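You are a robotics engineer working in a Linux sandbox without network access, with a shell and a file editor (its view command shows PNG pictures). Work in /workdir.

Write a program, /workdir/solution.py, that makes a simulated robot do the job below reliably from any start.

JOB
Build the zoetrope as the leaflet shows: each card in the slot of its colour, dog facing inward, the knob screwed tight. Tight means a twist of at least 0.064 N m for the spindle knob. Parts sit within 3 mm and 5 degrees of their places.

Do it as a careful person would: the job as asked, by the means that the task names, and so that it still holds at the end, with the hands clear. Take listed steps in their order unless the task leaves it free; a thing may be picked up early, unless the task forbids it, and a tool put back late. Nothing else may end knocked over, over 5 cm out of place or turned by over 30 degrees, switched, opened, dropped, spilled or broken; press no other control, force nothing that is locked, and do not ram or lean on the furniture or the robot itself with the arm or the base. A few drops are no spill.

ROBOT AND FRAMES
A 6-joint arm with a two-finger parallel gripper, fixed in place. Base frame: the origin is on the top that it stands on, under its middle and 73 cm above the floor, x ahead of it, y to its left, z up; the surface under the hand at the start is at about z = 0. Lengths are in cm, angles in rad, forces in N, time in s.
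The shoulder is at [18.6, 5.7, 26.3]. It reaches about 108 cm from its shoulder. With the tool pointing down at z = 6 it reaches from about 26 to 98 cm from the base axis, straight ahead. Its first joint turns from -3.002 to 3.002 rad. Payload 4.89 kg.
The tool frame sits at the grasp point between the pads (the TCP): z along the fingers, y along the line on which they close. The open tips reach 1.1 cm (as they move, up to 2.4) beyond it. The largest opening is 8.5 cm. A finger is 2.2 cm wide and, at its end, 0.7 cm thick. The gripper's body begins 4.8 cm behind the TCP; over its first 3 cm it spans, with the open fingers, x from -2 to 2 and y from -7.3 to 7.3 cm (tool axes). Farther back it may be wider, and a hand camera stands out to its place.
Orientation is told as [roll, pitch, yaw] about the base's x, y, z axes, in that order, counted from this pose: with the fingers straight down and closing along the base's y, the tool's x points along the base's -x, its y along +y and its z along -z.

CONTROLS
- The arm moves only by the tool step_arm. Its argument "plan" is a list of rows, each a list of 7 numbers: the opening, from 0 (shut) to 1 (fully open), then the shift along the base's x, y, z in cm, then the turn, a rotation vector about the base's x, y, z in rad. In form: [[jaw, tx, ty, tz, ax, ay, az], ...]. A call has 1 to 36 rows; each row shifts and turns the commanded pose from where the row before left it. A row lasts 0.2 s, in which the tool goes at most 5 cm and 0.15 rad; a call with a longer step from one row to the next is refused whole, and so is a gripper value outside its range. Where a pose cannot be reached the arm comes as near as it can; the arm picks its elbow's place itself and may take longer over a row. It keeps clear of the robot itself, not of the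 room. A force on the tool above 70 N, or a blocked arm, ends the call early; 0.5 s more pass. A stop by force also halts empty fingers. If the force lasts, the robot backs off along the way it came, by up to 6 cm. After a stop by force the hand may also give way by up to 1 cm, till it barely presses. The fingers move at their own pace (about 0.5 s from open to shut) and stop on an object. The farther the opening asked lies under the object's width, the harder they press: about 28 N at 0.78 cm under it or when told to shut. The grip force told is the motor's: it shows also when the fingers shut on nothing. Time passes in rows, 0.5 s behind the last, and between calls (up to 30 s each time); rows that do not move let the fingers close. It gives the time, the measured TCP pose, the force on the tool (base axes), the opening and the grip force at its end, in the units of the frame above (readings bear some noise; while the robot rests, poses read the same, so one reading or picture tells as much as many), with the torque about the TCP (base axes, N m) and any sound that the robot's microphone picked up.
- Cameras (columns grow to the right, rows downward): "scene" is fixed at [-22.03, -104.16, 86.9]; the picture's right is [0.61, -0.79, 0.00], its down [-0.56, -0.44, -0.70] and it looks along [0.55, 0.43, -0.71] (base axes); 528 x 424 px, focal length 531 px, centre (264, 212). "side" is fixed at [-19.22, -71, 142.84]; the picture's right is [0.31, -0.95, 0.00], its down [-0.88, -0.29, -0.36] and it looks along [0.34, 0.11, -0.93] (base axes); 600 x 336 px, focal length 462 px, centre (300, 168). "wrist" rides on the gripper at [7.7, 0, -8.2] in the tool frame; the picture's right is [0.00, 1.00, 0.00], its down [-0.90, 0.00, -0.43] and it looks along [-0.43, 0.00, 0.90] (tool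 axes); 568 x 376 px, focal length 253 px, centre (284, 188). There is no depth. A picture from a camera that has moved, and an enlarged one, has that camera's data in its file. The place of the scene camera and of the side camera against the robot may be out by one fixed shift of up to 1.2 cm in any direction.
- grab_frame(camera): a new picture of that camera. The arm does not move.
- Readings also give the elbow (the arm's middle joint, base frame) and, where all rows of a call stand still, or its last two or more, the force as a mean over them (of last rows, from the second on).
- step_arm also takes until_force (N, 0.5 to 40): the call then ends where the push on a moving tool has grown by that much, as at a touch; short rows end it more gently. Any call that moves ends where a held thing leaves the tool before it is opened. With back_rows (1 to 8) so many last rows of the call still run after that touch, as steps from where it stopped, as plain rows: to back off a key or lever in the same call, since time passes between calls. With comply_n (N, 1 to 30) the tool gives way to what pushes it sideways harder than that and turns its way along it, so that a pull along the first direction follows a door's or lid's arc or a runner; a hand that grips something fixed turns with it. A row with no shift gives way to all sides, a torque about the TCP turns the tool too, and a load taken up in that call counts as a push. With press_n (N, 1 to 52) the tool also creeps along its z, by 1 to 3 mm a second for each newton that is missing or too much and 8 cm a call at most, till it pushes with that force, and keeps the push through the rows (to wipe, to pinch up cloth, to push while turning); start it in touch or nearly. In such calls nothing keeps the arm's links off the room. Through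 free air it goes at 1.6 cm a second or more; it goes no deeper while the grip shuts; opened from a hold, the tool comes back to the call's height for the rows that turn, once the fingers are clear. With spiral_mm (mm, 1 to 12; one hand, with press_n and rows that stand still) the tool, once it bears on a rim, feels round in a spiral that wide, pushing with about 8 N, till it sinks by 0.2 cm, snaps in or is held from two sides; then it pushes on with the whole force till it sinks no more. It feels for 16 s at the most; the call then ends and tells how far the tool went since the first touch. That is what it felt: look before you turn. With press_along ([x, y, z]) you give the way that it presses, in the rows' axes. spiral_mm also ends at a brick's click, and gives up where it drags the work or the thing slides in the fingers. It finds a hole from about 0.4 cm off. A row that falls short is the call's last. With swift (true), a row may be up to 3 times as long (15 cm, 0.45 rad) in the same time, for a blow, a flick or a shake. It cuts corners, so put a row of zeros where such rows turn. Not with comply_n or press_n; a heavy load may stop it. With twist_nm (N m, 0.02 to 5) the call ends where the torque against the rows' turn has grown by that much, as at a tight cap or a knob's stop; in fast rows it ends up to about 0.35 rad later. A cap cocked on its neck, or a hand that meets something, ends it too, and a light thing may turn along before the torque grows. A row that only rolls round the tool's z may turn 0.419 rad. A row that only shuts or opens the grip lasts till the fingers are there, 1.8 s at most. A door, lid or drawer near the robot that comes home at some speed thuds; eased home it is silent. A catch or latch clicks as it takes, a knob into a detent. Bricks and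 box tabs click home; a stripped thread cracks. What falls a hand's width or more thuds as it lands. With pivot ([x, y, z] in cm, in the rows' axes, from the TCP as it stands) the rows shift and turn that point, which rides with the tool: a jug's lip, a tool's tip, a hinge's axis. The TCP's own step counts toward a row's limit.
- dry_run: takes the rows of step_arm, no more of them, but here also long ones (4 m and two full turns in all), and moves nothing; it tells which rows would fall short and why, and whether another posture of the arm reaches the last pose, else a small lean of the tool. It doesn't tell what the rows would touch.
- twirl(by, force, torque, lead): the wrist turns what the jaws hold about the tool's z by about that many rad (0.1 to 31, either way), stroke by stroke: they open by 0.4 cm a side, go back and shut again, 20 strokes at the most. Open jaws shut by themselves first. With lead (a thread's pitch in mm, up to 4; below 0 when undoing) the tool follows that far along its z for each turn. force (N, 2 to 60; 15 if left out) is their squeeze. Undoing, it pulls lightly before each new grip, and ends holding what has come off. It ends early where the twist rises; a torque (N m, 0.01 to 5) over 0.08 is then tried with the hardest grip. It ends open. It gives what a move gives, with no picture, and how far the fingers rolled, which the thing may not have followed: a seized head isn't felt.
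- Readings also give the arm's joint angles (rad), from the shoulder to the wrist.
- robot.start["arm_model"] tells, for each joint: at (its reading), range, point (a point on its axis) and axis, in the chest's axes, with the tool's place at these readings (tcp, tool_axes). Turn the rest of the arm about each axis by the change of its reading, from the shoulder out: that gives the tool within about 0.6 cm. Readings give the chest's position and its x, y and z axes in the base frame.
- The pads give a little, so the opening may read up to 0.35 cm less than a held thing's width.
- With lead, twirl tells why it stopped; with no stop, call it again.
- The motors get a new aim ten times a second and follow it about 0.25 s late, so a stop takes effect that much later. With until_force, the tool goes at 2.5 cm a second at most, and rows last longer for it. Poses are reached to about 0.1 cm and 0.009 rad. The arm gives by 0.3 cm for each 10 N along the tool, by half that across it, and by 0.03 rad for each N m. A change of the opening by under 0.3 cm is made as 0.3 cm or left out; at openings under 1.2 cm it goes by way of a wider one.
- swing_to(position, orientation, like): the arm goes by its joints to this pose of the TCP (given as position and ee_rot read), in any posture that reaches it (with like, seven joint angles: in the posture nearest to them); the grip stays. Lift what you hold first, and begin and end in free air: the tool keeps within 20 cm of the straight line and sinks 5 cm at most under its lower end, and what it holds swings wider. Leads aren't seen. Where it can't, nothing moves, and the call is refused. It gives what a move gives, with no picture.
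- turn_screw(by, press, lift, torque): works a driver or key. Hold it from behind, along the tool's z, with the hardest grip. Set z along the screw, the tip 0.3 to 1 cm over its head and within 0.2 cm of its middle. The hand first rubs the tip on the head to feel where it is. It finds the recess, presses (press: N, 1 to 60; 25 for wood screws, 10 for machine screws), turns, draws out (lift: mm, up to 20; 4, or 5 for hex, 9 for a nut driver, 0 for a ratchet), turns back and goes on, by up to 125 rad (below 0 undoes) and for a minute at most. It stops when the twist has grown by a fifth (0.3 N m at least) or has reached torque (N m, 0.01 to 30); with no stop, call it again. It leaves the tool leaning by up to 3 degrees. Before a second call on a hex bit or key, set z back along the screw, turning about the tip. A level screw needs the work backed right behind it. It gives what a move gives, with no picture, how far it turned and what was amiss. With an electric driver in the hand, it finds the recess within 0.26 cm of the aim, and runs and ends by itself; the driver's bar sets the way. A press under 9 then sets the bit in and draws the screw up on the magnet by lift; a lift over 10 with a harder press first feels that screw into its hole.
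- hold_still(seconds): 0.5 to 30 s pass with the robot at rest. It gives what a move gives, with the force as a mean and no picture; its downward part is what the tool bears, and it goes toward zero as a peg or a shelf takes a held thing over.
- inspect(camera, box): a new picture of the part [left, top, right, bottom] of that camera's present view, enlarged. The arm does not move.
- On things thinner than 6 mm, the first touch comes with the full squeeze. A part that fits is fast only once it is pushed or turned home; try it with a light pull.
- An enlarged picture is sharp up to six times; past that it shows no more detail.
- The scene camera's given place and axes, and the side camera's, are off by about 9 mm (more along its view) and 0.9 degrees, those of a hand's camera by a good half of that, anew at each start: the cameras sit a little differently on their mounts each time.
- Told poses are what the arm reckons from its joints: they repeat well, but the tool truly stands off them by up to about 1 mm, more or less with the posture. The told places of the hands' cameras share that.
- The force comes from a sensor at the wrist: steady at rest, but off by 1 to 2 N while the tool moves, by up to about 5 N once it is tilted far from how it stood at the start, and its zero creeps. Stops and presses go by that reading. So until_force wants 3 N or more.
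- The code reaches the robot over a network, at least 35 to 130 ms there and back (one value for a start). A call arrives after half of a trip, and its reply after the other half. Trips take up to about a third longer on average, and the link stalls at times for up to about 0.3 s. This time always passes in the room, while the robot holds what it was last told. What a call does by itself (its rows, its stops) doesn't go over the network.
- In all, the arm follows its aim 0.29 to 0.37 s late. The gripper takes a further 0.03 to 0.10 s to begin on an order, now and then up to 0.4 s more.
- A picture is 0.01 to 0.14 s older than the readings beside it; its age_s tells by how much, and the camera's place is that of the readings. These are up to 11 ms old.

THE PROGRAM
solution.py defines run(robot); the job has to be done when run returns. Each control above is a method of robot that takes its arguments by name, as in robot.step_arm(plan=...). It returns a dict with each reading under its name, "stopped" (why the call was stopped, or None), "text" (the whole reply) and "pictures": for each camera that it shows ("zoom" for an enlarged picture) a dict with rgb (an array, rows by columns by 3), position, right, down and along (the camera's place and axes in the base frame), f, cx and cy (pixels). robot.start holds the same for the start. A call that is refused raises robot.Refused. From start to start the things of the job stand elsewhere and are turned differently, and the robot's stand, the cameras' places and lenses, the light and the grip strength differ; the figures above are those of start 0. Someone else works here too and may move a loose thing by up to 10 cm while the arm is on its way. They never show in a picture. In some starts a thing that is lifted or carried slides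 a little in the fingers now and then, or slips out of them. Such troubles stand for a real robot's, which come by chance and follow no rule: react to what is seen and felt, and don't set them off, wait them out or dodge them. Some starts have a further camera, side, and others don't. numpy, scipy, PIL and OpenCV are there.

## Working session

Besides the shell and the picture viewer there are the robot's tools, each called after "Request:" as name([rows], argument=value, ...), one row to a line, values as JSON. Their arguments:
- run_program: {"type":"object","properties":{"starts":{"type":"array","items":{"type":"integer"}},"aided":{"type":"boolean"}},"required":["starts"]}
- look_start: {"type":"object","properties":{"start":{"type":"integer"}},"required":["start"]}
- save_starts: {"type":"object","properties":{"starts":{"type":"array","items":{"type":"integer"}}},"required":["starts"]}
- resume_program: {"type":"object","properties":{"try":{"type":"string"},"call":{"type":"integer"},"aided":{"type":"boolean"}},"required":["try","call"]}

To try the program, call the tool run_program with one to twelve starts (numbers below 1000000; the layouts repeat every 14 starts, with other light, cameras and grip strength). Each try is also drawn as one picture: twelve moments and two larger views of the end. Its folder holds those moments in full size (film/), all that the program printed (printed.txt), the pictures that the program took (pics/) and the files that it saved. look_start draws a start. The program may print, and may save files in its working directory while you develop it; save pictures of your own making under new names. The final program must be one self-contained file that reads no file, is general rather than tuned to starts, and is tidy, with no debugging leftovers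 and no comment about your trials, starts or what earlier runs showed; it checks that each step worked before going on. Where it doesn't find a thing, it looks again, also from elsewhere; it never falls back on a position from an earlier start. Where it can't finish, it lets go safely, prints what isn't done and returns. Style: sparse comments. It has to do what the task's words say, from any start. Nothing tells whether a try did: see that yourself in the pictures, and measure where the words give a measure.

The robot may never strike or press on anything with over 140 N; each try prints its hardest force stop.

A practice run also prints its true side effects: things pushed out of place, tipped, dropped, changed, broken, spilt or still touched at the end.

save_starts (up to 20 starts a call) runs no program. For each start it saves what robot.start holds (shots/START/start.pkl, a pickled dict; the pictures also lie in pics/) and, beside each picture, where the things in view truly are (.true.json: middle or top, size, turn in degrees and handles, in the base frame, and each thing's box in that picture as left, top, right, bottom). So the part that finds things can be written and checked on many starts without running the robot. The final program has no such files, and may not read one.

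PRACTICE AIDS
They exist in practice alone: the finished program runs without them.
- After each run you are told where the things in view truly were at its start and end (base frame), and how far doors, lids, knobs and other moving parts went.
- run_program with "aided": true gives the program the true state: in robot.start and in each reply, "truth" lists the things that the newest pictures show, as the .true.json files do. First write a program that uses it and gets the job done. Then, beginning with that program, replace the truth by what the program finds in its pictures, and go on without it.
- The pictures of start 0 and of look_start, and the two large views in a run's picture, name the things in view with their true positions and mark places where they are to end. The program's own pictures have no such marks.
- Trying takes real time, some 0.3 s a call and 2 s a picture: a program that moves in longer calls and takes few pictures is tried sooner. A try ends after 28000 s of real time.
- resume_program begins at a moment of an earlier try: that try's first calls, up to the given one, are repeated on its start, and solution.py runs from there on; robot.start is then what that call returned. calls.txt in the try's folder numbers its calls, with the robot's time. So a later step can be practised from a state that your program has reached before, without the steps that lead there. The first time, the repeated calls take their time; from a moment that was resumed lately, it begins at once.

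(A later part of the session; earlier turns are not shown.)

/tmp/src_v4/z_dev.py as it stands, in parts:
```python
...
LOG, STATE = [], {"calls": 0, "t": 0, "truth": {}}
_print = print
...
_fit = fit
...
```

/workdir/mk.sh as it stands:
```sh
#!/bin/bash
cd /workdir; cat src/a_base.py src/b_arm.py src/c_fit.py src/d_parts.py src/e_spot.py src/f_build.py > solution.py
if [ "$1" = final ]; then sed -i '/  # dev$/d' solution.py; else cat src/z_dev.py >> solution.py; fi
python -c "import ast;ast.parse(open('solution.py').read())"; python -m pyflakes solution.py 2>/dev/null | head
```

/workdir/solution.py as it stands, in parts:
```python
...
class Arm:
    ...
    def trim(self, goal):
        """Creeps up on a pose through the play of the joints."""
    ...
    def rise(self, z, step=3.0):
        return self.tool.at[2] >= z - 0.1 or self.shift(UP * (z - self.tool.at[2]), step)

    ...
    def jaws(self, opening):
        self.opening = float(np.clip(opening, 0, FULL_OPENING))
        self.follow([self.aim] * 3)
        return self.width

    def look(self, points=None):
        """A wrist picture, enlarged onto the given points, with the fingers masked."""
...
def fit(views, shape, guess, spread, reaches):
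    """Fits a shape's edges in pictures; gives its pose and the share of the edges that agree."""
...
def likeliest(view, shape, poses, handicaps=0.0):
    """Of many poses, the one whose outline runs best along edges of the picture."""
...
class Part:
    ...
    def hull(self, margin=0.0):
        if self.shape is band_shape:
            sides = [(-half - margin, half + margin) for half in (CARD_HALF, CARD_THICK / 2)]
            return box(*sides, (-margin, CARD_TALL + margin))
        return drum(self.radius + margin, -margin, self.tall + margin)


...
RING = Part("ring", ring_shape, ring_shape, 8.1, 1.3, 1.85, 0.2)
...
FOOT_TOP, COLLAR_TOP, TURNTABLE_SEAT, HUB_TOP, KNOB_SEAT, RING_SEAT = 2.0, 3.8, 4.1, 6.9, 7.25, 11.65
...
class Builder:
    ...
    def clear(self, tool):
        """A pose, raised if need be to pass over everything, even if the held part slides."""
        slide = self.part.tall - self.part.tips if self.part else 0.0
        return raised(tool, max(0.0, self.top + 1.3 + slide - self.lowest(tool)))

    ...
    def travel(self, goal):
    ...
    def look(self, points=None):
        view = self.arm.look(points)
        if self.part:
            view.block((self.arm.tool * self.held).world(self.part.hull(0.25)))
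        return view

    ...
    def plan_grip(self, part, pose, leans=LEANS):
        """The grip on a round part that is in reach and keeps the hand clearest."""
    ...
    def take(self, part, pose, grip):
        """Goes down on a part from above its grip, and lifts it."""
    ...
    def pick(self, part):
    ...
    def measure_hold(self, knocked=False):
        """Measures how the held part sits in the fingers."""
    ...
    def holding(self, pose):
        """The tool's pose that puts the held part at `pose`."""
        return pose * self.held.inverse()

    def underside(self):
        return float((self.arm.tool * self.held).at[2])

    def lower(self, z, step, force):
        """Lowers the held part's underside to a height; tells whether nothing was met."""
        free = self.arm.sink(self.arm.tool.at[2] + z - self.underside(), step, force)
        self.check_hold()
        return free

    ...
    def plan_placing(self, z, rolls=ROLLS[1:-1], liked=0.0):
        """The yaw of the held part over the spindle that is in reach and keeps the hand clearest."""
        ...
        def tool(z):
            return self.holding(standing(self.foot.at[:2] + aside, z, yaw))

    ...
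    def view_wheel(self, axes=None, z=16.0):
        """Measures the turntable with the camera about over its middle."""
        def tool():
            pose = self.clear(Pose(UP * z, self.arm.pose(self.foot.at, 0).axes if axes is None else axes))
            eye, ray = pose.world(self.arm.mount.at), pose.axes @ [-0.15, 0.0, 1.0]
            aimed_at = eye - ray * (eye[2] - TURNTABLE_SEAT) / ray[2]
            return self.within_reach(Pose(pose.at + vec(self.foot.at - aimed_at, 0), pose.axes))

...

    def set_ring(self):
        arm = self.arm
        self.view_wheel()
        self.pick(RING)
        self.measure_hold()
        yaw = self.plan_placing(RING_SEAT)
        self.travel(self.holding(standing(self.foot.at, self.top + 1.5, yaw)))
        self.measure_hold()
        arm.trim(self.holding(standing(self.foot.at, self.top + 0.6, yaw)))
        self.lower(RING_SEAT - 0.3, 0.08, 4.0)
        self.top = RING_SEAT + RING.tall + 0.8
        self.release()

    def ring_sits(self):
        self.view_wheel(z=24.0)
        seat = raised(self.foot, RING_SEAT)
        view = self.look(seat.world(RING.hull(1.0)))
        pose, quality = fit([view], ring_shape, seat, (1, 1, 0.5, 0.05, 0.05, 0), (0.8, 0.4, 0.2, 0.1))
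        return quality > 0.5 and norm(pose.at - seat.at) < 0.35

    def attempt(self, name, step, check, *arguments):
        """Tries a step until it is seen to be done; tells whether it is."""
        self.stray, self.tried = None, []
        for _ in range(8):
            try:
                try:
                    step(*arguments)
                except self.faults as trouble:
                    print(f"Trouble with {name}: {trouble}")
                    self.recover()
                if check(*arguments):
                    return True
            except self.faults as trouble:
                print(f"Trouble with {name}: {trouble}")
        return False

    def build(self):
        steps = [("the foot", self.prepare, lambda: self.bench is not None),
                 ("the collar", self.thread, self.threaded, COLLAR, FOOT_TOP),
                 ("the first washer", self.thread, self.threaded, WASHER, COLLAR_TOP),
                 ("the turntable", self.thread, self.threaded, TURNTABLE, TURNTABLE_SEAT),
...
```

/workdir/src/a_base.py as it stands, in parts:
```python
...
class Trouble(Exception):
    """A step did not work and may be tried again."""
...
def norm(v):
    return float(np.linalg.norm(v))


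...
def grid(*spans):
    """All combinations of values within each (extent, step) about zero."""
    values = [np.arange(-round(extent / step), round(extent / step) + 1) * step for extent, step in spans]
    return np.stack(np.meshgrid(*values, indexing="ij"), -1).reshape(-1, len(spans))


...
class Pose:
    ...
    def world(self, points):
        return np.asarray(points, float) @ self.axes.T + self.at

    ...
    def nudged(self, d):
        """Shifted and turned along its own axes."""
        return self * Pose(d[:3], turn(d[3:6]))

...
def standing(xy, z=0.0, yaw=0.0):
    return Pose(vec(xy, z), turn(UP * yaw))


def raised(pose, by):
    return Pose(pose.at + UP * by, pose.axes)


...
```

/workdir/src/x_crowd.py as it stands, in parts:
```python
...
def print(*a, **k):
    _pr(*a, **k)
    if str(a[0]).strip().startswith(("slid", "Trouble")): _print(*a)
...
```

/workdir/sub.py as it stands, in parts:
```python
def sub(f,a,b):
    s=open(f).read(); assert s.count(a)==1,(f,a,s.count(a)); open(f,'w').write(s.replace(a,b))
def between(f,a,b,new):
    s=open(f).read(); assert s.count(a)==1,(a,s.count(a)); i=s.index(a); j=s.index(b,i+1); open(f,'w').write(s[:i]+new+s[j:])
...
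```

```bash
cd /workdir && sed -n 1,60p src/f_build.py; sed -n '/def measure_stand/,/def spot_fallen/p' src/f_build.py
```

```text
SURVEY_HEIGHT, LOOK_HEIGHT = 34.0, 22.0
ROLLS = np.linspace(-2.85, 2.85, 21)
LEANS = (0.0, 0.12, 0.24, 0.36, 0.45, 0.52)
FLAT = (1, 1, 0, 0, 0, 0)
PROBES = np.array([(0.0, 0.0)] * 2 + [size * heading(a * PI / 3) for size in (0.09, 0.17) for a in (0, 3, 1, 4, 2, 5)])


def grip_pose(part, point, yaw, lean=0.0):
    """The tool gripping a part whose underside is at `point`, leaning in the plane of the pads."""
    axes = attitude(yaw, heading(yaw) * lean)
    corner = 0.0 if part is WASHER else max(0.0, 1.1 * math.sin(abs(lean)) - (0.5 if part is KNOB else 0.0))
    return Pose(point + UP * (part.tips + corner) - axes[:, 2] * tip_reach(part.width), axes)


def either_way(grip):
    return [grip, grip.nudged([0, 0, 0, 0, 0, PI])]


def edge_grips(part, pose, angle, share=0.78):
    """The tool across a part at a share of its length and an angle to it; no pad reaches into the table."""
    reach, (depth, floor) = tip_reach(2 * part.radius), (0.5, 0.04) if part in CARDS else (1.0, 0.15)
    for side, yaw in itertools.product((1, -1), (PI / 2, -PI / 2)):
        grip = pose * Pose(UP * share * part.tall, turn([side * angle, 0.0, 0.0]) @ attitude(yaw))
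        grip = grip.nudged([0, 0, depth - reach, 0, 0, 0])
        grip = raised(grip, max(0.0, floor - grip.world(box((-1.1, 1.1), (-3, 3), (reach,)))[:, 2].min()))
        if -grip.axes[2, 2] > 0.65 and grip.world(hand_points(2 * part.radius))[:, 2].min() > -0.5:
            yield grip


def face_grips(pose):
    """The tool on the faces of a card that stands on any edge or corner."""
    normal, corners = pose.axes[:, 1], pose.world(CARDS[0].hull())
    if abs(normal[2]) > 0.66:
        return []
    down, centre = -uphill(pose), corners.mean(0)
    depth = ((corners - centre) @ down).min() + 2.2 - tip_reach(CARD_THICK)
    return either_way(Pose(centre + depth * down, np.column_stack([np.cross(normal, down), normal, down])))


def uphill(pose):
    """The steepest way up in the plane of a card or of the pads."""
    way = UP - pose.axes[:, 1] * pose.axes[2, 1]
    return way / norm(way)


def set_down_pose(part, grip):
    """How a part that the tool holds at `grip` is put on the table: upright if possible, else so as to lie flat."""
    if -grip.axes[2, 2] > 0.65:
        axes = np.eye(3)
    elif abs(grip.axes[0, 1]) > 0.5:
        axes = turn([-math.copysign(PI / 2, grip.axes[1, 2]), 0.0, 0.0])
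    else:
        axes = attitude(0.0, (0.0, 0.45)) @ grip.axes.T
    corners = part.hull() @ axes.T
    return Pose(-vec(corners.mean(0), corners[:, 2].min()), axes)


class Builder:
    def measure_stand(self):
        """Measures the foot, or the turntable on it, under the hand; tells whether it is there."""
        if self.wheel:
            pose = self.measure(TURNTABLE, self.wheel)
        else:
            view = self.look(self.foot.world(drum(7.5, 0, 1)))
            pose, quality = fit([view], foot_shape, self.foot, FLAT, (0.8, 0.4, 0.2, 0.1))
            pose = pose if quality > 0.6 else None
        if pose:
            self.foot, self.wheel = standing(pose.at), self.wheel and pose
        return pose is not None

    def view_stand(self, pose_for):
        """Takes the hand to `pose_for()` and measures the stand from there, finding it anew if it has moved."""
        for _ in range(3):
            self.travel(pose_for())
            if self.measure_stand():
                return
            if not self.refind_foot():
                break
        raise Trouble("the foot is not to be made out")

    # Taking and holding

    def leanings(self, spots, leans=LEANS):
        """For each lean, those (point, yaw) at which it helps the arm, with the lean's sign."""
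        helps = [heading(yaw) @ self.arm.strain(point) for point, yaw in spots]
        for lean in leans:
            yield [(*spot, math.copysign(lean, way)) for spot, way in zip(spots, helps) if not lean or abs(way) > 0.85]

    def plan_grip(self, part, pose, leans=LEANS):
        """The grip on a round part that is in reach and keeps the hand clearest."""
        arm, hand = self.arm, hand_points(part.width + 2.2)
        obstacles = self.obstacles(pose.at, part.radius + (2.7 if pose.at[2] > 2 else 1.2))
        spots = [(pose.at, yaw) for yaw in arm.mid_yaw(pose.at) + ROLLS]
        if part is RING:
            spots = [(pose.at + vec(7.15 * heading(a), 0), a + side)
                     for a in np.arange(24) * PI / 12 for side in (PI / 2, -PI / 2)]
        for choices in self.leanings(spots, leans):
            options = []
            for point, yaw, lean in choices:
                grip = grip_pose(part, point, yaw, lean)
                cost = 0.05 * abs(arm.roll(point, yaw)) + 0.3 * max(0, 34 - arm.radius(point)) + 3 * max(lean, 0)
                options.append((cost - clearance(grip, hand, obstacles), [grip]))
            chosen = self.choose(options, 6)
            if chosen:
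                return chosen[0]
        return None

    def take(self, part, pose, grip):
        """Goes down on a part from above its grip, and lifts it."""
        way = uphill(grip) * (part.tall - part.tips + (1.6 if part is TURNTABLE else 0.9))
        self.arm.trim(Pose(grip.at + way, grip.axes))
        if not self.arm.shift(-way, 0.3, until_force=5.0):
            self.tried += either_way(grip)
            raise Trouble(f"the fingers met something on the way to the {part.name}")
        self.lift(part, pose, grip)

    def take_lightly(self, part, pose, grip):
        """Takes a thin part by its edges, with the fingertips felt down to what it lies on."""
        arm = self.arm
        arm.opening = part.width + 1.0
        self.travel(raised(grip, 3.5))
        arm.trim(raised(grip, 3.0))
        if not (arm.sink(grip.at[2] + 0.6, 0.3, 4.0) and arm.sink(grip.at[2] - 0.5, 0.06, 3.0)):
            if arm.tool.at[2] > grip.at[2] + 0.3:
                raise Trouble(f"the fingers met something on the way to the {part.name}")
            arm.shift(grip.axes[:, 2] * (tip_reach(arm.opening) - tip_reach(part.width)))
        for spare in (0.6, 0.25):
            arm.jaws(part.width + spare)
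        self.lift(part, pose, grip, 0.0 if part is WASHER else part.width - 0.2)

    def lift(self, part, pose, grip, opening=0.0):
        arm = self.arm
        if not max(part.width - 0.4, 0.15) < arm.jaws(opening) < part.width + 0.25:
            raise Trouble(f"the jaws shut to {arm.width} cm, which is not the {part.name}")
        self.held = arm.tool.inverse() * pose
        self.held.at[1] = grip.local(pose.at)[1]
        self.part, self.origin = part, pose
        self.bench.forget(part, pose, 2.5)
        arm.rise(arm.tool.at[2] + 2, 0.5)
        arm.rise(self.clear(arm.tool).at[2], 2.0)
        self.check_hold()

    def holds(self):
        pressing = self.arm.reply["finger_force"] > 0.8
        return pressing and self.part is not None and self.arm.width > max(self.part.width - 0.6, 0.15)

    def check_hold(self):
        if not self.holds():
            raise Trouble("it slipped out of the fingers")

    def pick(self, part):
        arm = self.arm
        for _ in range(8 if part is TURNTABLE else 4):
            rough = self.locate(part)
            if self.make_room(part, rough):
                rough = self.locate(part)
            if self.stray and part in (COLLAR, KNOB):
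                rough = self.stand_up(part, rough) or rough
            grip = self.plan_grip(part, rough)
            too_far = not grip and part is TURNTABLE
            if too_far:
                rim = standing(rough.at[:2] - 6.1 * arm.outward(rough.at), SLOT_TOP - 0.5)
                grip = self.plan_grip(part, rim, LEANS + (0.64, 0.76))
            if not grip:
                raise Trouble(f"the {part.name} is out of reach")
            arm.opening = 0.0 if too_far else part.width + 2.2
            self.travel(raised(grip, 9.0 if part.radius > 5 else 5.5))
            pose = self.measure(part, rough)
            if pose:
                grip = Pose(grip.at + vec(pose.at - rough.at, 0), grip.axes)
                if not too_far:
                    return self.take(part, pose, grip)
                self.draw_near(pose, grip)
                continue
            pose = part is WASHER and self.measure(part, standing(rough.at))
            low_grip = pose and self.plan_grip(part, pose)
            if low_grip:
                self.tried += either_way(raised(low_grip, 0.3))
                return self.take_lightly(part, pose, raised(low_grip, 0.3))
            self.tried.append(grip)
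            self.stray = rough
        raise Trouble(f"the {part.name} is not to be made out from close by")

    def draw_near(self, pose, over_rim):
        """Slides the turntable toward the robot, the clearest way, with the fingertips pressed on its rim."""
        arm, obstacles = self.arm, self.obstacles(pose.at, TURNTABLE.radius + 1.2)
        bodies = np.vstack([hand_points(0.0), over_rim.local(pose.world(drum(TURNTABLE.radius, 0.0, 0.0)))])
        angles = bearing(arm.outward(pose.at)) + np.array(sorted(np.linspace(-1.35, 1.35, 9), key=abs))
        ways = [vec(-4.0 * heading(angle), 0) for angle in angles]
        way = min(ways, key=lambda d: sum(crowding(Pose(k * d) * over_rim, bodies, obstacles) / k for k in (1, 2)))
        self.travel(over_rim)
        arm.sink(over_rim.at[2] - 1.5, 0.1, 3.0)
        arm.shift(way, 0.3, press_n=4.0, press_along=[0.0, 0.0, -1.0])
        self.bench.move(TURNTABLE, pose, Pose(pose.at + way, pose.axes))

    def measure_hold(self, knocked=False):
        """Measures how the held part sits in the fingers."""
        self.check_hold()
        part, pose = self.part, self.arm.tool * self.held
        view = self.arm.look(np.vstack([raised(pose, dz).world(part.hull(0.6)) for dz in (0.0, part.tips - part.tall)]))
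        held = fit_held_card(view, part, self.held, knocked) if part in CARDS else fit_hold(view, part, self.held)
        if not held:
            raise Trouble(f"the {part.name} is not to be made out in the fingers")
        self.held = held

    def holding(self, pose):
        """The tool's pose that puts the held part at `pose`."""
        return pose * self.held.inverse()

    def underside(self):
        return float((self.arm.tool * self.held).at[2])

    def lower(self, z, step, force):
        """Lowers the held part's underside to a height; tells whether nothing was met."""
        free = self.arm.sink(self.arm.tool.at[2] + z - self.underside(), step, force)
        self.check_hold()
        return free

    def release(self):
        arm, self.part = self.arm, None
        arm.jaws(arm.width + 1.3)
        arm.rise(arm.tool.at[2] + 2.5, 1.0)
        arm.rise(self.clear(arm.tool).at[2])

    def recover(self):
        """Puts back what the hand holds and takes the hand up."""
        arm, part = self.arm, self.origin and self.part
        try:
            arm.jaws(arm.opening)
            if part and self.holds():
                self.travel(self.holding(raised(self.origin, 2.0)))
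                arm.trim(self.holding(raised(self.origin, 2.0)))
                self.lower(self.origin.at[2] - 0.3, 0.1, 5.0)
        except Trouble as trouble:
            print(f"  while putting back: {trouble}")
        if part:
            self.stray = standing(arm.tool.world(self.held.at), part.rest, self.origin.yaw)
            self.bench.move(part, self.origin, self.stray)
        self.release()

    # Fallen parts

    def spot_fallen(self, part, near):
```

```bash
cd /workdir && cat src/x_resume.py; sed -n '/^class Builder/,/def search/p' src/f_build.py
```

```text
def run(robot):
    spy = Spy(robot); now = robot.start
    spy.start = pickle.load(open("/workdir/shots/134/start.pkl", "rb"))
    b = Builder(spy); b.arm.note(now); b.arm.opening = b.arm.width
    b.arm.mount = Pose(*pickle.load(open("/workdir/runs/064_start134/mount.pkl", "rb")))
    b.foot = standing((11.8, -62.2)); b.wheel = standing((11.8, -62.2), TURNTABLE_SEAT, 0.0)
    b.top = TURNTABLE_SEAT + SLOT_FLOOR + CARD_TALL; b.brought = set(CARDS[:4]); b.knob_on = b.tight = True
    try:
        b.refind_foot(); b.view_wheel(); b.bench = Bench(b.foot.at); b.survey()
        first = [1]
        def step(k):
            if first:
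                first.pop(); b.stray = standing((29.8, -37.3), 1.6, -1.6); b.bench.move(CARDS[k], b.stray, b.stray)
            b.set_card(k)
        _print(b.attempt("teal", step, b.card_stands, 4))
    finally:
        pickle.dump(LOG, open("log.pkl", "wb"))
class Builder:
    def __init__(self, robot):
        self.robot, self.arm = robot, Arm(robot)
        self.faults = (Trouble, robot.Refused, ValueError, ArithmeticError, cv2.error)
        self.bench = self.foot = self.wheel = None
        self.part = self.held = self.origin = None
        self.top, self.brought, self.stray, self.tried = 9.7, set(), None, []
        self.knob_on, self.turned, self.tight, self.slides = False, 0.0, False, 0

    # Moving about

    def lowest(self, tool):
        """The height of the lowest point of the hand and what it holds."""
        points = hand_points(0.0)
        if self.part:
            points = np.vstack([points, self.held.world(self.part.hull())])
        return float(tool.world(points)[:, 2].min())

    def clear(self, tool):
        """A pose, raised if need be to pass over everything, even if the held part slides."""
        slide = self.part.tall - self.part.tips if self.part else 0.0
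        return raised(tool, max(0.0, self.top + 1.3 + slide - self.lowest(tool)))

    def within_reach(self, tool):
        """A pose to look from, shifted as far as the arm needs."""
        arm, (yaw, lean) = self.arm, yaw_and_lean(tool.axes)
        for back in (0.0, 2.0, 4.0, 6.0, 9.0, 12.0, 0.0):
            xy = tool.at[:2] - back * arm.strain(tool.at)
            pose = arm.pose(xy, tool.at[2], arm.roll(xy, yaw), lean)
            if arm.can_reach([pose]):
                break
        return pose

    def headroom(self, tools):
        if self.bench is None or self.bench.walls is None:
            return 0.0
        points = hand_points(max(self.arm.opening, self.arm.width))
        if self.part:
            points = np.vstack([points, self.held.world(self.part.hull())])
        return self.bench.headroom(np.vstack([tool.world(points) for tool in tools]))

    def travel(self, goal):
        arm, above = self.arm, self.clear(goal)
        arm.rise(self.clear(arm.tool).at[2])
        lift, far = self.headroom(arm.path(above, 2.0)), norm(goal.at[:2] - arm.tool.at[:2]) > 8
        if lift and far and arm.can_reach([raised(arm.tool, lift), raised(above, lift)]):
            print("   lift", lift)  # dev
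            arm.rise(arm.tool.at[2] + lift)
            above, lift = raised(above, lift), 0.0
        if lift: print("   guarded", lift, far)  # dev
        arm.go(above, 2.5 if self.part else 4.0, **({"until_force": 10.0} if lift else {}))
        if above.at[2] > goal.at[2] + 0.05 and not arm.sink(goal.at[2], 0.5, 7.0):
            raise Trouble("the hand met something on its way down")

    def obstacles(self, xy, spare):
        points = [self.bench.obstacles(xy, spare)]
        if self.wheel:
            points.append(self.wheel.world(drum(TURNTABLE.radius, 1.0, TURNTABLE.tall, 48)))
            points += [(self.wheel * slot(CARDS.index(card))).world(CARD_TOP) for card in self.brought]
        return np.vstack(points)

    def wrist_is_free(self, tool):
        """Whether the arm's wrist, which a leaning tool brings low, stays above what may stand round it."""
        def least_height(joint):
            if self.arm.radius(joint) > 50 and self.bench.headroom(vec(joint, 1.0) + grid((7, 1), (7, 1), (0, 1))):
                return 24.5
            return 6.5 + (self.top if self.bench.openness(joint, 7.5) < 0.97 else 0.0)

        return all(joint[2] > least_height(joint) for joint in self.arm.wrist_joints(tool))

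    def choose(self, options, most=40):
        """The cheapest of (cost, poses) that the arm can run through; grips that were tried in vain come last."""
        def tried(pose):
            return any(norm(pose.at - old.at) < 0.5 and pose.axes[:, 1] @ old.axes[:, 1] > 0.9 for old in self.tried)

        for _, poses in sorted(options, key=lambda option: (tried(option[1][0]), option[0]))[:most]:
            if self.arm.can_reach([way for pose in poses for way in (self.clear(pose), pose)]):
                return poses
        return None

    # Finding things

    def find_foot(self):
        arm = self.arm
        views = [View(picture) for picture in self.robot.start["pictures"].values()]
        arm.come_forward(SURVEY_HEIGHT)
        for angle in (-0.7, 0.0, -1.2, 0.6, 1.2):
            seen = [sighting for view in views for sighting in spot_foot(view, arm.axis, 100)]
            for _, pose in sorted(seen, key=lambda a: -sum(score for score, b in seen if norm(a[1].at - b.at) < 6))[:3]:
                self.foot = pose
                if self.refind_foot(SURVEY_HEIGHT):
                    return
            views = []
            for roll in (-2.1, 0.0, 2.1):
                arm.move(arm.pose(arm.axis + 48 * heading(angle), SURVEY_HEIGHT + 4, roll))
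                views.append(arm.look())
            views += self.fixed_views()
        raise Trouble("the foot is nowhere to be seen")

    def fixed_views(self):
        cameras = [name for name in self.robot.start["pictures"] if name != "wrist"]
        return [View(self.robot.grab_frame(camera=name)["pictures"][name]) for name in cameras]

    def refind_foot(self, z=LOOK_HEIGHT + 4):
        for roll in (0.0, 2.1, -2.1):
            view = self.overlook(self.foot.at, z, roll)
            if self.wheel:
                seen = spot_turntable(view, self.foot.at, 20, TURNTABLE_SEAT)
            else:
                seen = spot_foot(view, self.foot.at, 20)
            if seen:
                self.foot = standing(seen[0][1].at)
                self.wheel = self.wheel and seen[0][1]
                return True
        return False

    def calibrate(self):
        """Finds how the hand camera sits and how it tints, from pictures of the foot taken from all round."""
        arm, foot, mount, views = self.arm, self.foot, self.arm.mount, []
        for roll, z, aside in ((0, 26, 0), (0, 12.5, 0), (1.4, 12.5, 0), (1.4, 30, 10), (1.4, 30, -10), (2.8, 26, 0),
                               (2.8, 12.5, 0), (-1.4, 30, 10), (-1.4, 30, -10), (-1.4, 12.5, 0), (-2.8, 12.5, 0)):
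            yaw = arm.mid_yaw(foot.at) + roll
            xy = foot.at[:2] + 2 * heading(yaw) + aside * heading(yaw + PI / 2)
            self.travel(self.within_reach(arm.pose(xy, z, arm.roll(xy, yaw))))
            views.append(arm.look(foot.world(drum(8.2, 0, 1))))
            if not any(norm(pose.at - foot.at) < 3 for _, pose in spot_foot(views[-1], foot.at, 14)):
                raise Trouble("the foot has moved")

        def placed(x):
            for view in views:
                view.eye = view.tool * mount.nudged(x[:6])
            return Pose(foot.at + vec(x[6:8], 0), np.diag([1 + x[8], 1 + x[8], 1]))

        x = np.zeros(9)
        for reach in (1.5, 0.7, 0.3, 0.15, 0.1):
            pose = placed(x)
            marks = [trace(view, pose, foot_shape(view.eye.at - pose.at), reach) for view in views]

            def misfits(d):
                moved = placed(d)
                return [edge_misfit(view, moved, m) for view, m in zip(views, marks)]

            spread = [0.5] * 3 + [0.01] * 3 + [2, 2, 0.005]
            x = solve(lambda d: np.concatenate(misfits(d)), x, spread, max(reach / 3, 0.02))
        if min(np.sum(np.abs(r) < 0.15) / max(m[3], 1) for r, m in zip(misfits(x), marks)) < 0.7:
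            raise Trouble("the pictures of the foot do not agree")
        arm.mount, self.foot = mount.nudged(x[:6]), standing(placed(x).at)
        arm.gains = arm.gains * white_balance(views)
        print("   gains", arm.gains)  # dev

    def prepare(self):
        if self.foot is None or not self.refind_foot():
            self.find_foot()
        self.calibrate()
        self.bench = Bench(self.foot.at)
        self.survey()

    def survey(self):
        for roll in (-2.35, -0.8, 0.8, 2.35):
            self.note(self.overlook(self.foot.at, SURVEY_HEIGHT, roll))
        for view in self.fixed_views():
            self.note(view)

    def note(self, view):
        """Records the loose parts that a picture shows."""
        for z in (1.0, 4.0, SPINDLE_TOP + 1.5):
            view.block(self.foot.world(drum(1.8, z, 0.0)))
        if self.wheel:
            view.block(self.wheel.world(drum(8.0, 0.0, self.top - TURNTABLE_SEAT if self.top > 10 else TURNTABLE.tall)))
        return self.bench.note(view)

    def overlook(self, xy, z=LOOK_HEIGHT, roll=0.0):
        """A wide picture of a place, from above it or as near as the arm gets."""
        arm, xy = self.arm, np.array(xy[:2])
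        start = self.bench.inward(xy) if self.bench else xy
        home = arm.axis + 58 * heading(float(np.clip(bearing(start - arm.axis), -1.2, 1.2)))
        for at in np.linspace(start, home, 2 + int(norm(home - start) / 3)):
            pose = arm.pose(at, z, roll if norm(at - xy) < 5 else arm.roll(at, bearing(xy - at) + roll / 5))
            if arm.can_reach([pose]):
                break
        if not self.part:
            arm.opening = FULL_OPENING
        lifted = raised(pose, self.headroom([pose]))
        self.travel(lifted if lifted.at[2] > z and arm.can_reach([lifted]) else pose)
        return self.look()

    def look(self, points=None):
        view = self.arm.look(points)
        if self.part:
            view.block((self.arm.tool * self.held).world(self.part.hull(0.25)))
        return view

    def search(self, part):
```

```bash
cd /workdir && sed -n '/^def fit_hold/,/^def hand_points/p' solution.py; sed -n '/^class Part/,/^def chroma/p' solution.py; sed -n '/    def move(self, goal/,/    def look/p' solution.py; sed -n '/def plan_placing/,/def over_spindle/p' solution.py; sed -n '/def view_wheel/,/def spin/p' solution.py | head -8; sed -n '/^def tip_reach/,/^class/p' solution.py
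```

```text
def fit_hold(view, part, held):
    """How a round part, last known as `held`, sits in the fingers, or None."""
    pads, pose = view.tool * Pose([0.0, 0.0, 1.6]), view.tool * held
    if part is TURNTABLE:
        spins = [pose.nudged([0, 0, z, 0, 0, a]) for z, a in grid((1.2, 0.15), (0.34, 0.02))]
        pose = likeliest(view, part.shape, spins)
    inside = pads.inverse() * pose
    shape, reaches = carried(part.held_shape, inside), (0.12, 0.08, 0.05)
    if part is WASHER:
        slides, spread = grid((0.8, 0.05), (0, 1), (0, 1)), (0.2, 0.1, 0.003, 0, 0.001, 0)
    elif part.radius < 5:
        slides, spread = grid((0.6, 0.06), (1.3, 0.06), (0.18, 0.06)), (0.2, 0.1, 0.2, 0, 0.1, 0)
    else:
        slides = grid((0.6, 0.06), (1.0, 0.1), (0.18, 0.03))
        spread = (0.3, 0.3, 0.3, 0.1, 0.1, 0.1 if part is TURNTABLE else 0)
        reaches = (0.3, 0.15, 0.08)
    guesses = [pads.nudged([x, 0, z, 0, pitch, 0]) for x, z, pitch in slides]
    guess = likeliest(view, shape, guesses, np.abs(slides) @ [0.1, 0.04, 0.3])
    pose, quality = fit([view], shape, guess, spread, reaches)
    return view.tool.inverse() * pose * inside if quality > (0.6 if part is WASHER else 0.4) else None


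def hand_points(opening):
class Part:
    """`width` is what the jaws span, `tips` where the fingertips go above the underside."""

    def __init__(self, name, shape, held_shape, radius, tall, width, tips, rest=0.0):
        self.name, self.shape, self.held_shape = name, shape, held_shape
        self.radius, self.tall, self.width, self.tips, self.rest = radius, tall, width, tips, rest

    def hull(self, margin=0.0):
        if self.shape is band_shape:
            sides = [(-half - margin, half + margin) for half in (CARD_HALF, CARD_THICK / 2)]
            return box(*sides, (-margin, CARD_TALL + margin))
        return drum(self.radius + margin, -margin, self.tall + margin)


COLOUR_NAMES = ("red", "orange", "yellow", "green", "teal", "blue", "purple", "pink")
COLLAR = Part("collar", collar_shape, near_collar_shape, 1.2, 1.8, 2.4, 0.3)
WASHER = Part("washer", washer_shape, shaded_washer_shape, 1.3, 0.3, 2.6, -0.25, 2.1)
TURNTABLE = Part("turntable", sector_shape, sector_shape, 7.95, 2.0, 2.8, 1.0)
KNOB = Part("knob", knob_shape, near_knob_shape, 1.5, 2.4, 2.95, 0.8)
RING = Part("ring", ring_shape, ring_shape, 8.1, 1.3, 1.85, 0.2)
CARDS = [Part(f"{colour} card", band_shape, held_card_shape, CARD_HALF, CARD_TALL, CARD_THICK, 4.9, 1.6)
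         for colour in COLOUR_NAMES]
PROFILES = {COLLAR: [(1.195, 0.03), (1.195, 1.8)], KNOB: [(1.11, 0.0), (1.475, 1.15), (1.475, 2.175), (1.09, 2.4)]}
FOOT_TOP, COLLAR_TOP, TURNTABLE_SEAT, HUB_TOP, KNOB_SEAT, RING_SEAT = 2.0, 3.8, 4.1, 6.9, 7.25, 11.65


# ln(red / green) and ln(blue / green) of the eight card colours, then of the other materials
PALETTE = np.array([(1.1, -0.33), (0.8, -1.3), (0.27, -1.55), (-0.5, -1.05), (-0.85, -0.2), (-0.33, 0.45), (0.6, 0.52),
                    (0.65, 0.1), (-0.15, -0.2), (0.12, -0.2), (0.33, -0.5), (0.5, -0.8), (0.28, -1.0)], np.float32)
YELLOW, TABLE, WHITE, WOOD, SHADED_WOOD, BRASS = 2, 8, 9, 10, 11, 12


def chroma(colours):
    def move(self, goal, step=4.0, **options):
        poses = self.path(goal, step)
        return self.follow(poses + poses[-1:], **options)

    def go(self, goal, step=4.0, **options):
        if not self.move(goal, step, **options):
            raise Trouble(f"the arm did not get to {np.round(goal.at, 1)} ({self.reply['stopped'] or 'out of reach'})")

    def trim(self, goal):
        """Creeps up on a pose through the play of the joints."""
        self.go(goal, 2.0)
        for _ in range(5):
            error, twist = goal.at - self.tool.at, rotvec(goal.axes @ self.tool.axes.T)
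            if norm(error[:2]) < 0.04 and abs(error[2]) < 0.08 and norm(twist) < 0.005:
                break
            self.follow([Pose(self.aim.at + 0.7 * error, turn(0.7 * twist) @ self.aim.axes)] * 2)

    def shift(self, d, step=2.0, **options):
        n = max(1, math.ceil(norm(d) / step))
        return self.follow([Pose(self.aim.at + np.array(d) * k / n, self.aim.axes) for k in range(1, n + 1)], **options)

    def sink(self, z, step=0.5, force=5.0):
        """Lowers the TCP to a height; tells whether nothing was met."""
        return self.shift(UP * (z - self.tool.at[2]), step, until_force=force)

    def rise(self, z, step=3.0):
        return self.tool.at[2] >= z - 0.1 or self.shift(UP * (z - self.tool.at[2]), step)

    def come_forward(self, z):
        """Rises and swings round to the front; far at the side the robot's body bars a straight way."""
        for _ in range(10):
            side = bearing(self.outward(self.tool.at))
            if abs(side) > 1.4:
                self.follow([swung(self.aim, self.axis, -math.copysign(0.04 * k, side)) for k in range(1, 5)])
            self.rise(z)

    def jaws(self, opening):
        self.opening = float(np.clip(opening, 0, FULL_OPENING))
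        self.follow([self.aim] * 3)
        return self.width

    def look(self, points=None):
    def plan_placing(self, z, rolls=ROLLS[1:-1], liked=0.0):
        """The yaw of the held part over the spindle that is in reach and keeps the hand clearest."""
        arm, hand = self.arm, hand_points(self.part.width + 1.3)
        obstacles = self.obstacles(self.foot.at, 8.5)
        plain = self.holding(standing(self.foot.at, z))
        options = []
        for roll in rolls:
            tool = swung(plain, self.foot.at, roll - arm.roll(self.foot.at, yaw_and_lean(plain.axes)[0]))
            options.append((0.2 * abs(roll - liked) - clearance(tool, hand, obstacles), [tool]))
        chosen = self.choose(options)
        if not chosen:
            raise Trouble("the foot is out of reach")
        return (chosen[0] * self.held).yaw

    def over_spindle(self, yaw, aside=(0.0, 0.0)):
    def view_wheel(self, axes=None, z=16.0):
        """Measures the turntable with the camera about over its middle."""
        def tool():
            pose = self.clear(Pose(UP * z, self.arm.pose(self.foot.at, 0).axes if axes is None else axes))
            eye, ray = pose.world(self.arm.mount.at), pose.axes @ [-0.15, 0.0, 1.0]
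            aimed_at = eye - ray * (eye[2] - TURNTABLE_SEAT) / ray[2]
            return self.within_reach(Pose(pose.at + vec(self.foot.at - aimed_at, 0), pose.axes))

def tip_reach(opening):
    """How far the fingertips stand beyond the TCP at an opening."""
    return float(np.interp(opening, [0, 1.5, 3, 4.5, 6, 7.5, 8.5], [2.42, 2.41, 2.33, 2.16, 1.88, 1.47, 1.1]))


class Pose:
```

```bash
cd /workdir && for f in $(ls -d runs/0[5-7]*/dev.txt | tail -24); do echo "$(echo $f | cut -d/ -f2) $(sed -n '/> set_ring/,$p' $f | grep -E 'truth rim|ring at|ring check' | sed 's/^\[[^]]*\] *//; s/truth rim ring//; s/  */ /g' | cut -c1-52 | tr '\n' '|')"; done | cut -c1-230
```

```text
057_start24 
058_start25 
058_start26  [ 0.04 -0.03 -0.09] tilt 0 mine 1.1| [ 0.03 -0.05 -0.02] tilt 1 mine 0.7|ring at 11.54687183829365|ring check [ 0.02 -0.07 -0.05] [-0.1 -0.2] 0.6760563|
058_start27 
058_start28 
060_start25  [-0.02 0.01 0.01] tilt 1 mine 1.8| [ 0.04 -0.09 0.09] tilt 1 mine 2.0|ring at 11.387372097371681|ring check [-0.1 -0.03 -0.09] [-0.8 0.4] 0.708029197|
060_start28 
060_start29 
060_start30  [ 0.05 0.04 -0.02] tilt 1 mine 1.4| [0.08 0. 0.04] tilt 1 mine 0.8|ring at 11.451363878593439|ring check [-0.04 0.02 -0.09] [-0.4 0. ] 0.695652173|
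060_start31  [ 0.04 -0.05 0.06] tilt 0 mine 0.9| [-0.03 -0.04 0.09] tilt 1 mine 0.4|ring at 11.46180078436378|ring check [ 0.07 0.04 -0.06] [-0.1 0.1] 0.700729927|
060_start32 
063_start134 
064_start134 
066_start134 
069_start0 
069_start1 
069_start10 
069_start12 
069_start2 
069_start5 
070_start0 ring check [-0.14 0.22 0.26] [-0. 0.8] 0.11428571428| [ 0.08 0.02 -0.02] tilt 0 mine 0.8| [ 0.02 -0.02 0.06] tilt 1 mine 1.0|ring at 11.517363417868395|ring check [ 0.01 0.06 -0.05] [-0.2 -0.3] 0.70422535|
070_start1  [ 0.07 -0.03 0.07] tilt 2 mine 2.7| [-0. -0. 0.] tilt 1 mine 0.9|ring at 11.445067159629662|ring check [-0.08 0.06 -0.05] [-0.4 0.6] 0.773722627|
070_start10  [0.02 0.05 0.08] tilt 0 mine 1.2| [-0.01 -0.02 -0.01] tilt 1 mine 0.1|ring at 11.475938867848097|ring check [ 0.12 -0.04 -0.07] [0.1 0.1] 0.708029197|
070_start2  [0.02 0.03 0. ] tilt 1 mine 1.5| [-0.03 -0.02 0.04] tilt 1 mine 1.1|ring at 11.402889863774774|ring check [ 0.1 0.02 -0.07] [-0. -0.3] 0.6785714285|
```

```bash
cd /workdir && cp -r src /tmp/src_v5 && cat sub.py | head -20 && cat > /tmp/ed.py <<'EOF'
from sub import *
between(F, "    def set_ring(self):", "    def attempt(self", '''    def set_ring(self):
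        """Puts the ring on the cards; one that lies there askew is lifted and set down again."""
        arm = self.arm
        if self.ring:
            grip = self.plan_grip(RING, self.ring)
            if not grip:
                raise Trouble("the ring is out of reach")
            arm.opening = RING.width + 2.2
            self.travel(raised(grip, 2.5))
            self.take(RING, self.ring, grip)
        else:
            self.view_wheel()
            self.pick(RING)
        self.measure_hold()
        yaw = self.plan_placing(RING_SEAT)
        self.travel(self.holding(standing(self.foot.at, RING_SEAT + 2.35, yaw)))
        self.measure_hold()
        arm.trim(self.holding(standing(self.foot.at, RING_SEAT + 1.45, yaw)))
        self.lower(RING_SEAT - 0.3, 0.08, 4.0)
        print("ring at", self.underside())  # dev
        self.top = RING_SEAT + RING.tall + 0.8
        self.release()

    def ring_sits(self):
        self.ring = None
        self.view_wheel(z=24.0)
        seat = raised(self.foot, RING_SEAT)
        view = self.look(seat.world(RING.hull(2.0)))
        guess = likeliest(view, ring_shape, [seat.nudged([*d, 0, 0, 0]) for d in grid((2, 0.2), (2, 0.2), (0.6, 0.6))])
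        pose, quality = fit([view], ring_shape, guess, (1, 1, 0.5, 0.08, 0.08, 0), (0.8, 0.4, 0.2, 0.1))
        print("   ring check", np.round(pose.at - seat.at, 2), np.round(np.degrees(pose.axes[:2, 2]), 1), quality)  # dev
        if quality < 0.5:
            return False
        self.ring, self.top, off = pose, max(self.top, pose.world(RING.hull())[:, 2].max()), pose.at - seat.at
        if norm(off[:2]) < 0.2 and abs(off[2]) < 0.3 and norm(pose.axes[:2, 2]) < 0.05:
            return True
        print(f"  the ring lies {norm(off):.2f} cm off its place")
        return False

''')
sub(F, "self.bench = self.foot = self.wheel = None", "self.bench = self.foot = self.wheel = self.ring = None")
EOF
PYTHONPATH=.:$PYTHONPATH python /tmp/ed.py; sed -n '/^def grid/,/^def turn/p' src/a_base.py
cat > src/x_ring.py <<'EOF'

STATE["extra"] = 2000
_release = Builder.release
def ring_now(self, tag):
    seat = raised(self.foot, RING_SEAT); view = self.arm.look()
    pose, q = _fit([view], ring_shape, seat, (0.5, 0.5, 0.1, 0.01, 0.01, 0), (0.6, 0.3, 0.15, 0.08))
    t = {x["name"]: np.array(x["centre"]) for x in STATE.get("last", [])}
    ref = t.get("spindle knob", t.get("slotted turntable"))
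    tr = t["rim ring"][:2] - ref[:2] if "rim ring" in t and ref is not None else None
    _print("  ", tag, np.round(pose.at - seat.at, 2), round(q, 2), "true", tr, "tool", np.round(self.arm.tool.at - seat.at, 2))
def release(self):
    if self.part is RING and self.underside() > 10:
        _print("held", np.round((self.arm.tool * self.held).at - raised(self.foot, RING_SEAT).at, 2), "F", self.arm.force, "lean", np.round(self.arm.tool.axes[:2, 2], 2))
        ring_now(self, "down")
        self.part = None; self.arm.jaws(self.arm.width + 1.3)
        ring_now(self, "open")
        self.arm.rise(self.arm.tool.at[2] + 2.5, 1.0); self.arm.rise(self.clear(self.arm.tool).at[2])
    else:
        _release(self)
Builder.release = release
_sits = Builder.ring_sits
def ring_sits(self):
    ok = _sits(self)
    STATE["n"] = STATE.get("n", 0) + 1
    _print("   check", ok, self.ring and np.round(self.ring.at - raised(self.foot, RING_SEAT).at, 2))
    return ok and STATE["n"] > 2
Builder.ring_sits = ring_sits
EOF
./mk.sh; cat src/x_ring.py >> solution.py; python -m pyflakes solution.py | head
```

```text
def sub(f,a,b):
    s=open(f).read(); assert s.count(a)==1,(f,a,s.count(a)); open(f,'w').write(s.replace(a,b))
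def between(f,a,b,new):
    s=open(f).read(); assert s.count(a)==1,(a,s.count(a)); i=s.index(a); j=s.index(b,i+1); open(f,'w').write(s[:i]+new+s[j:])
A='src/a_base.py';B='src/b_arm.py';C='src/c_fit.py';D='src/d_parts.py';E='src/e_spot.py';F='src/f_build.py';Z='src/z_dev.py'
def grid(*spans):
    """All combinations of values within each (extent, step) about zero."""
    values = [np.arange(-round(extent / step), round(extent / step) + 1) * step for extent, step in spans]
    return np.stack(np.meshgrid(*values, indexing="ij"), -1).reshape(-1, len(spans))
def turn(rotvec):
python3.13: No module named pyflakes
```

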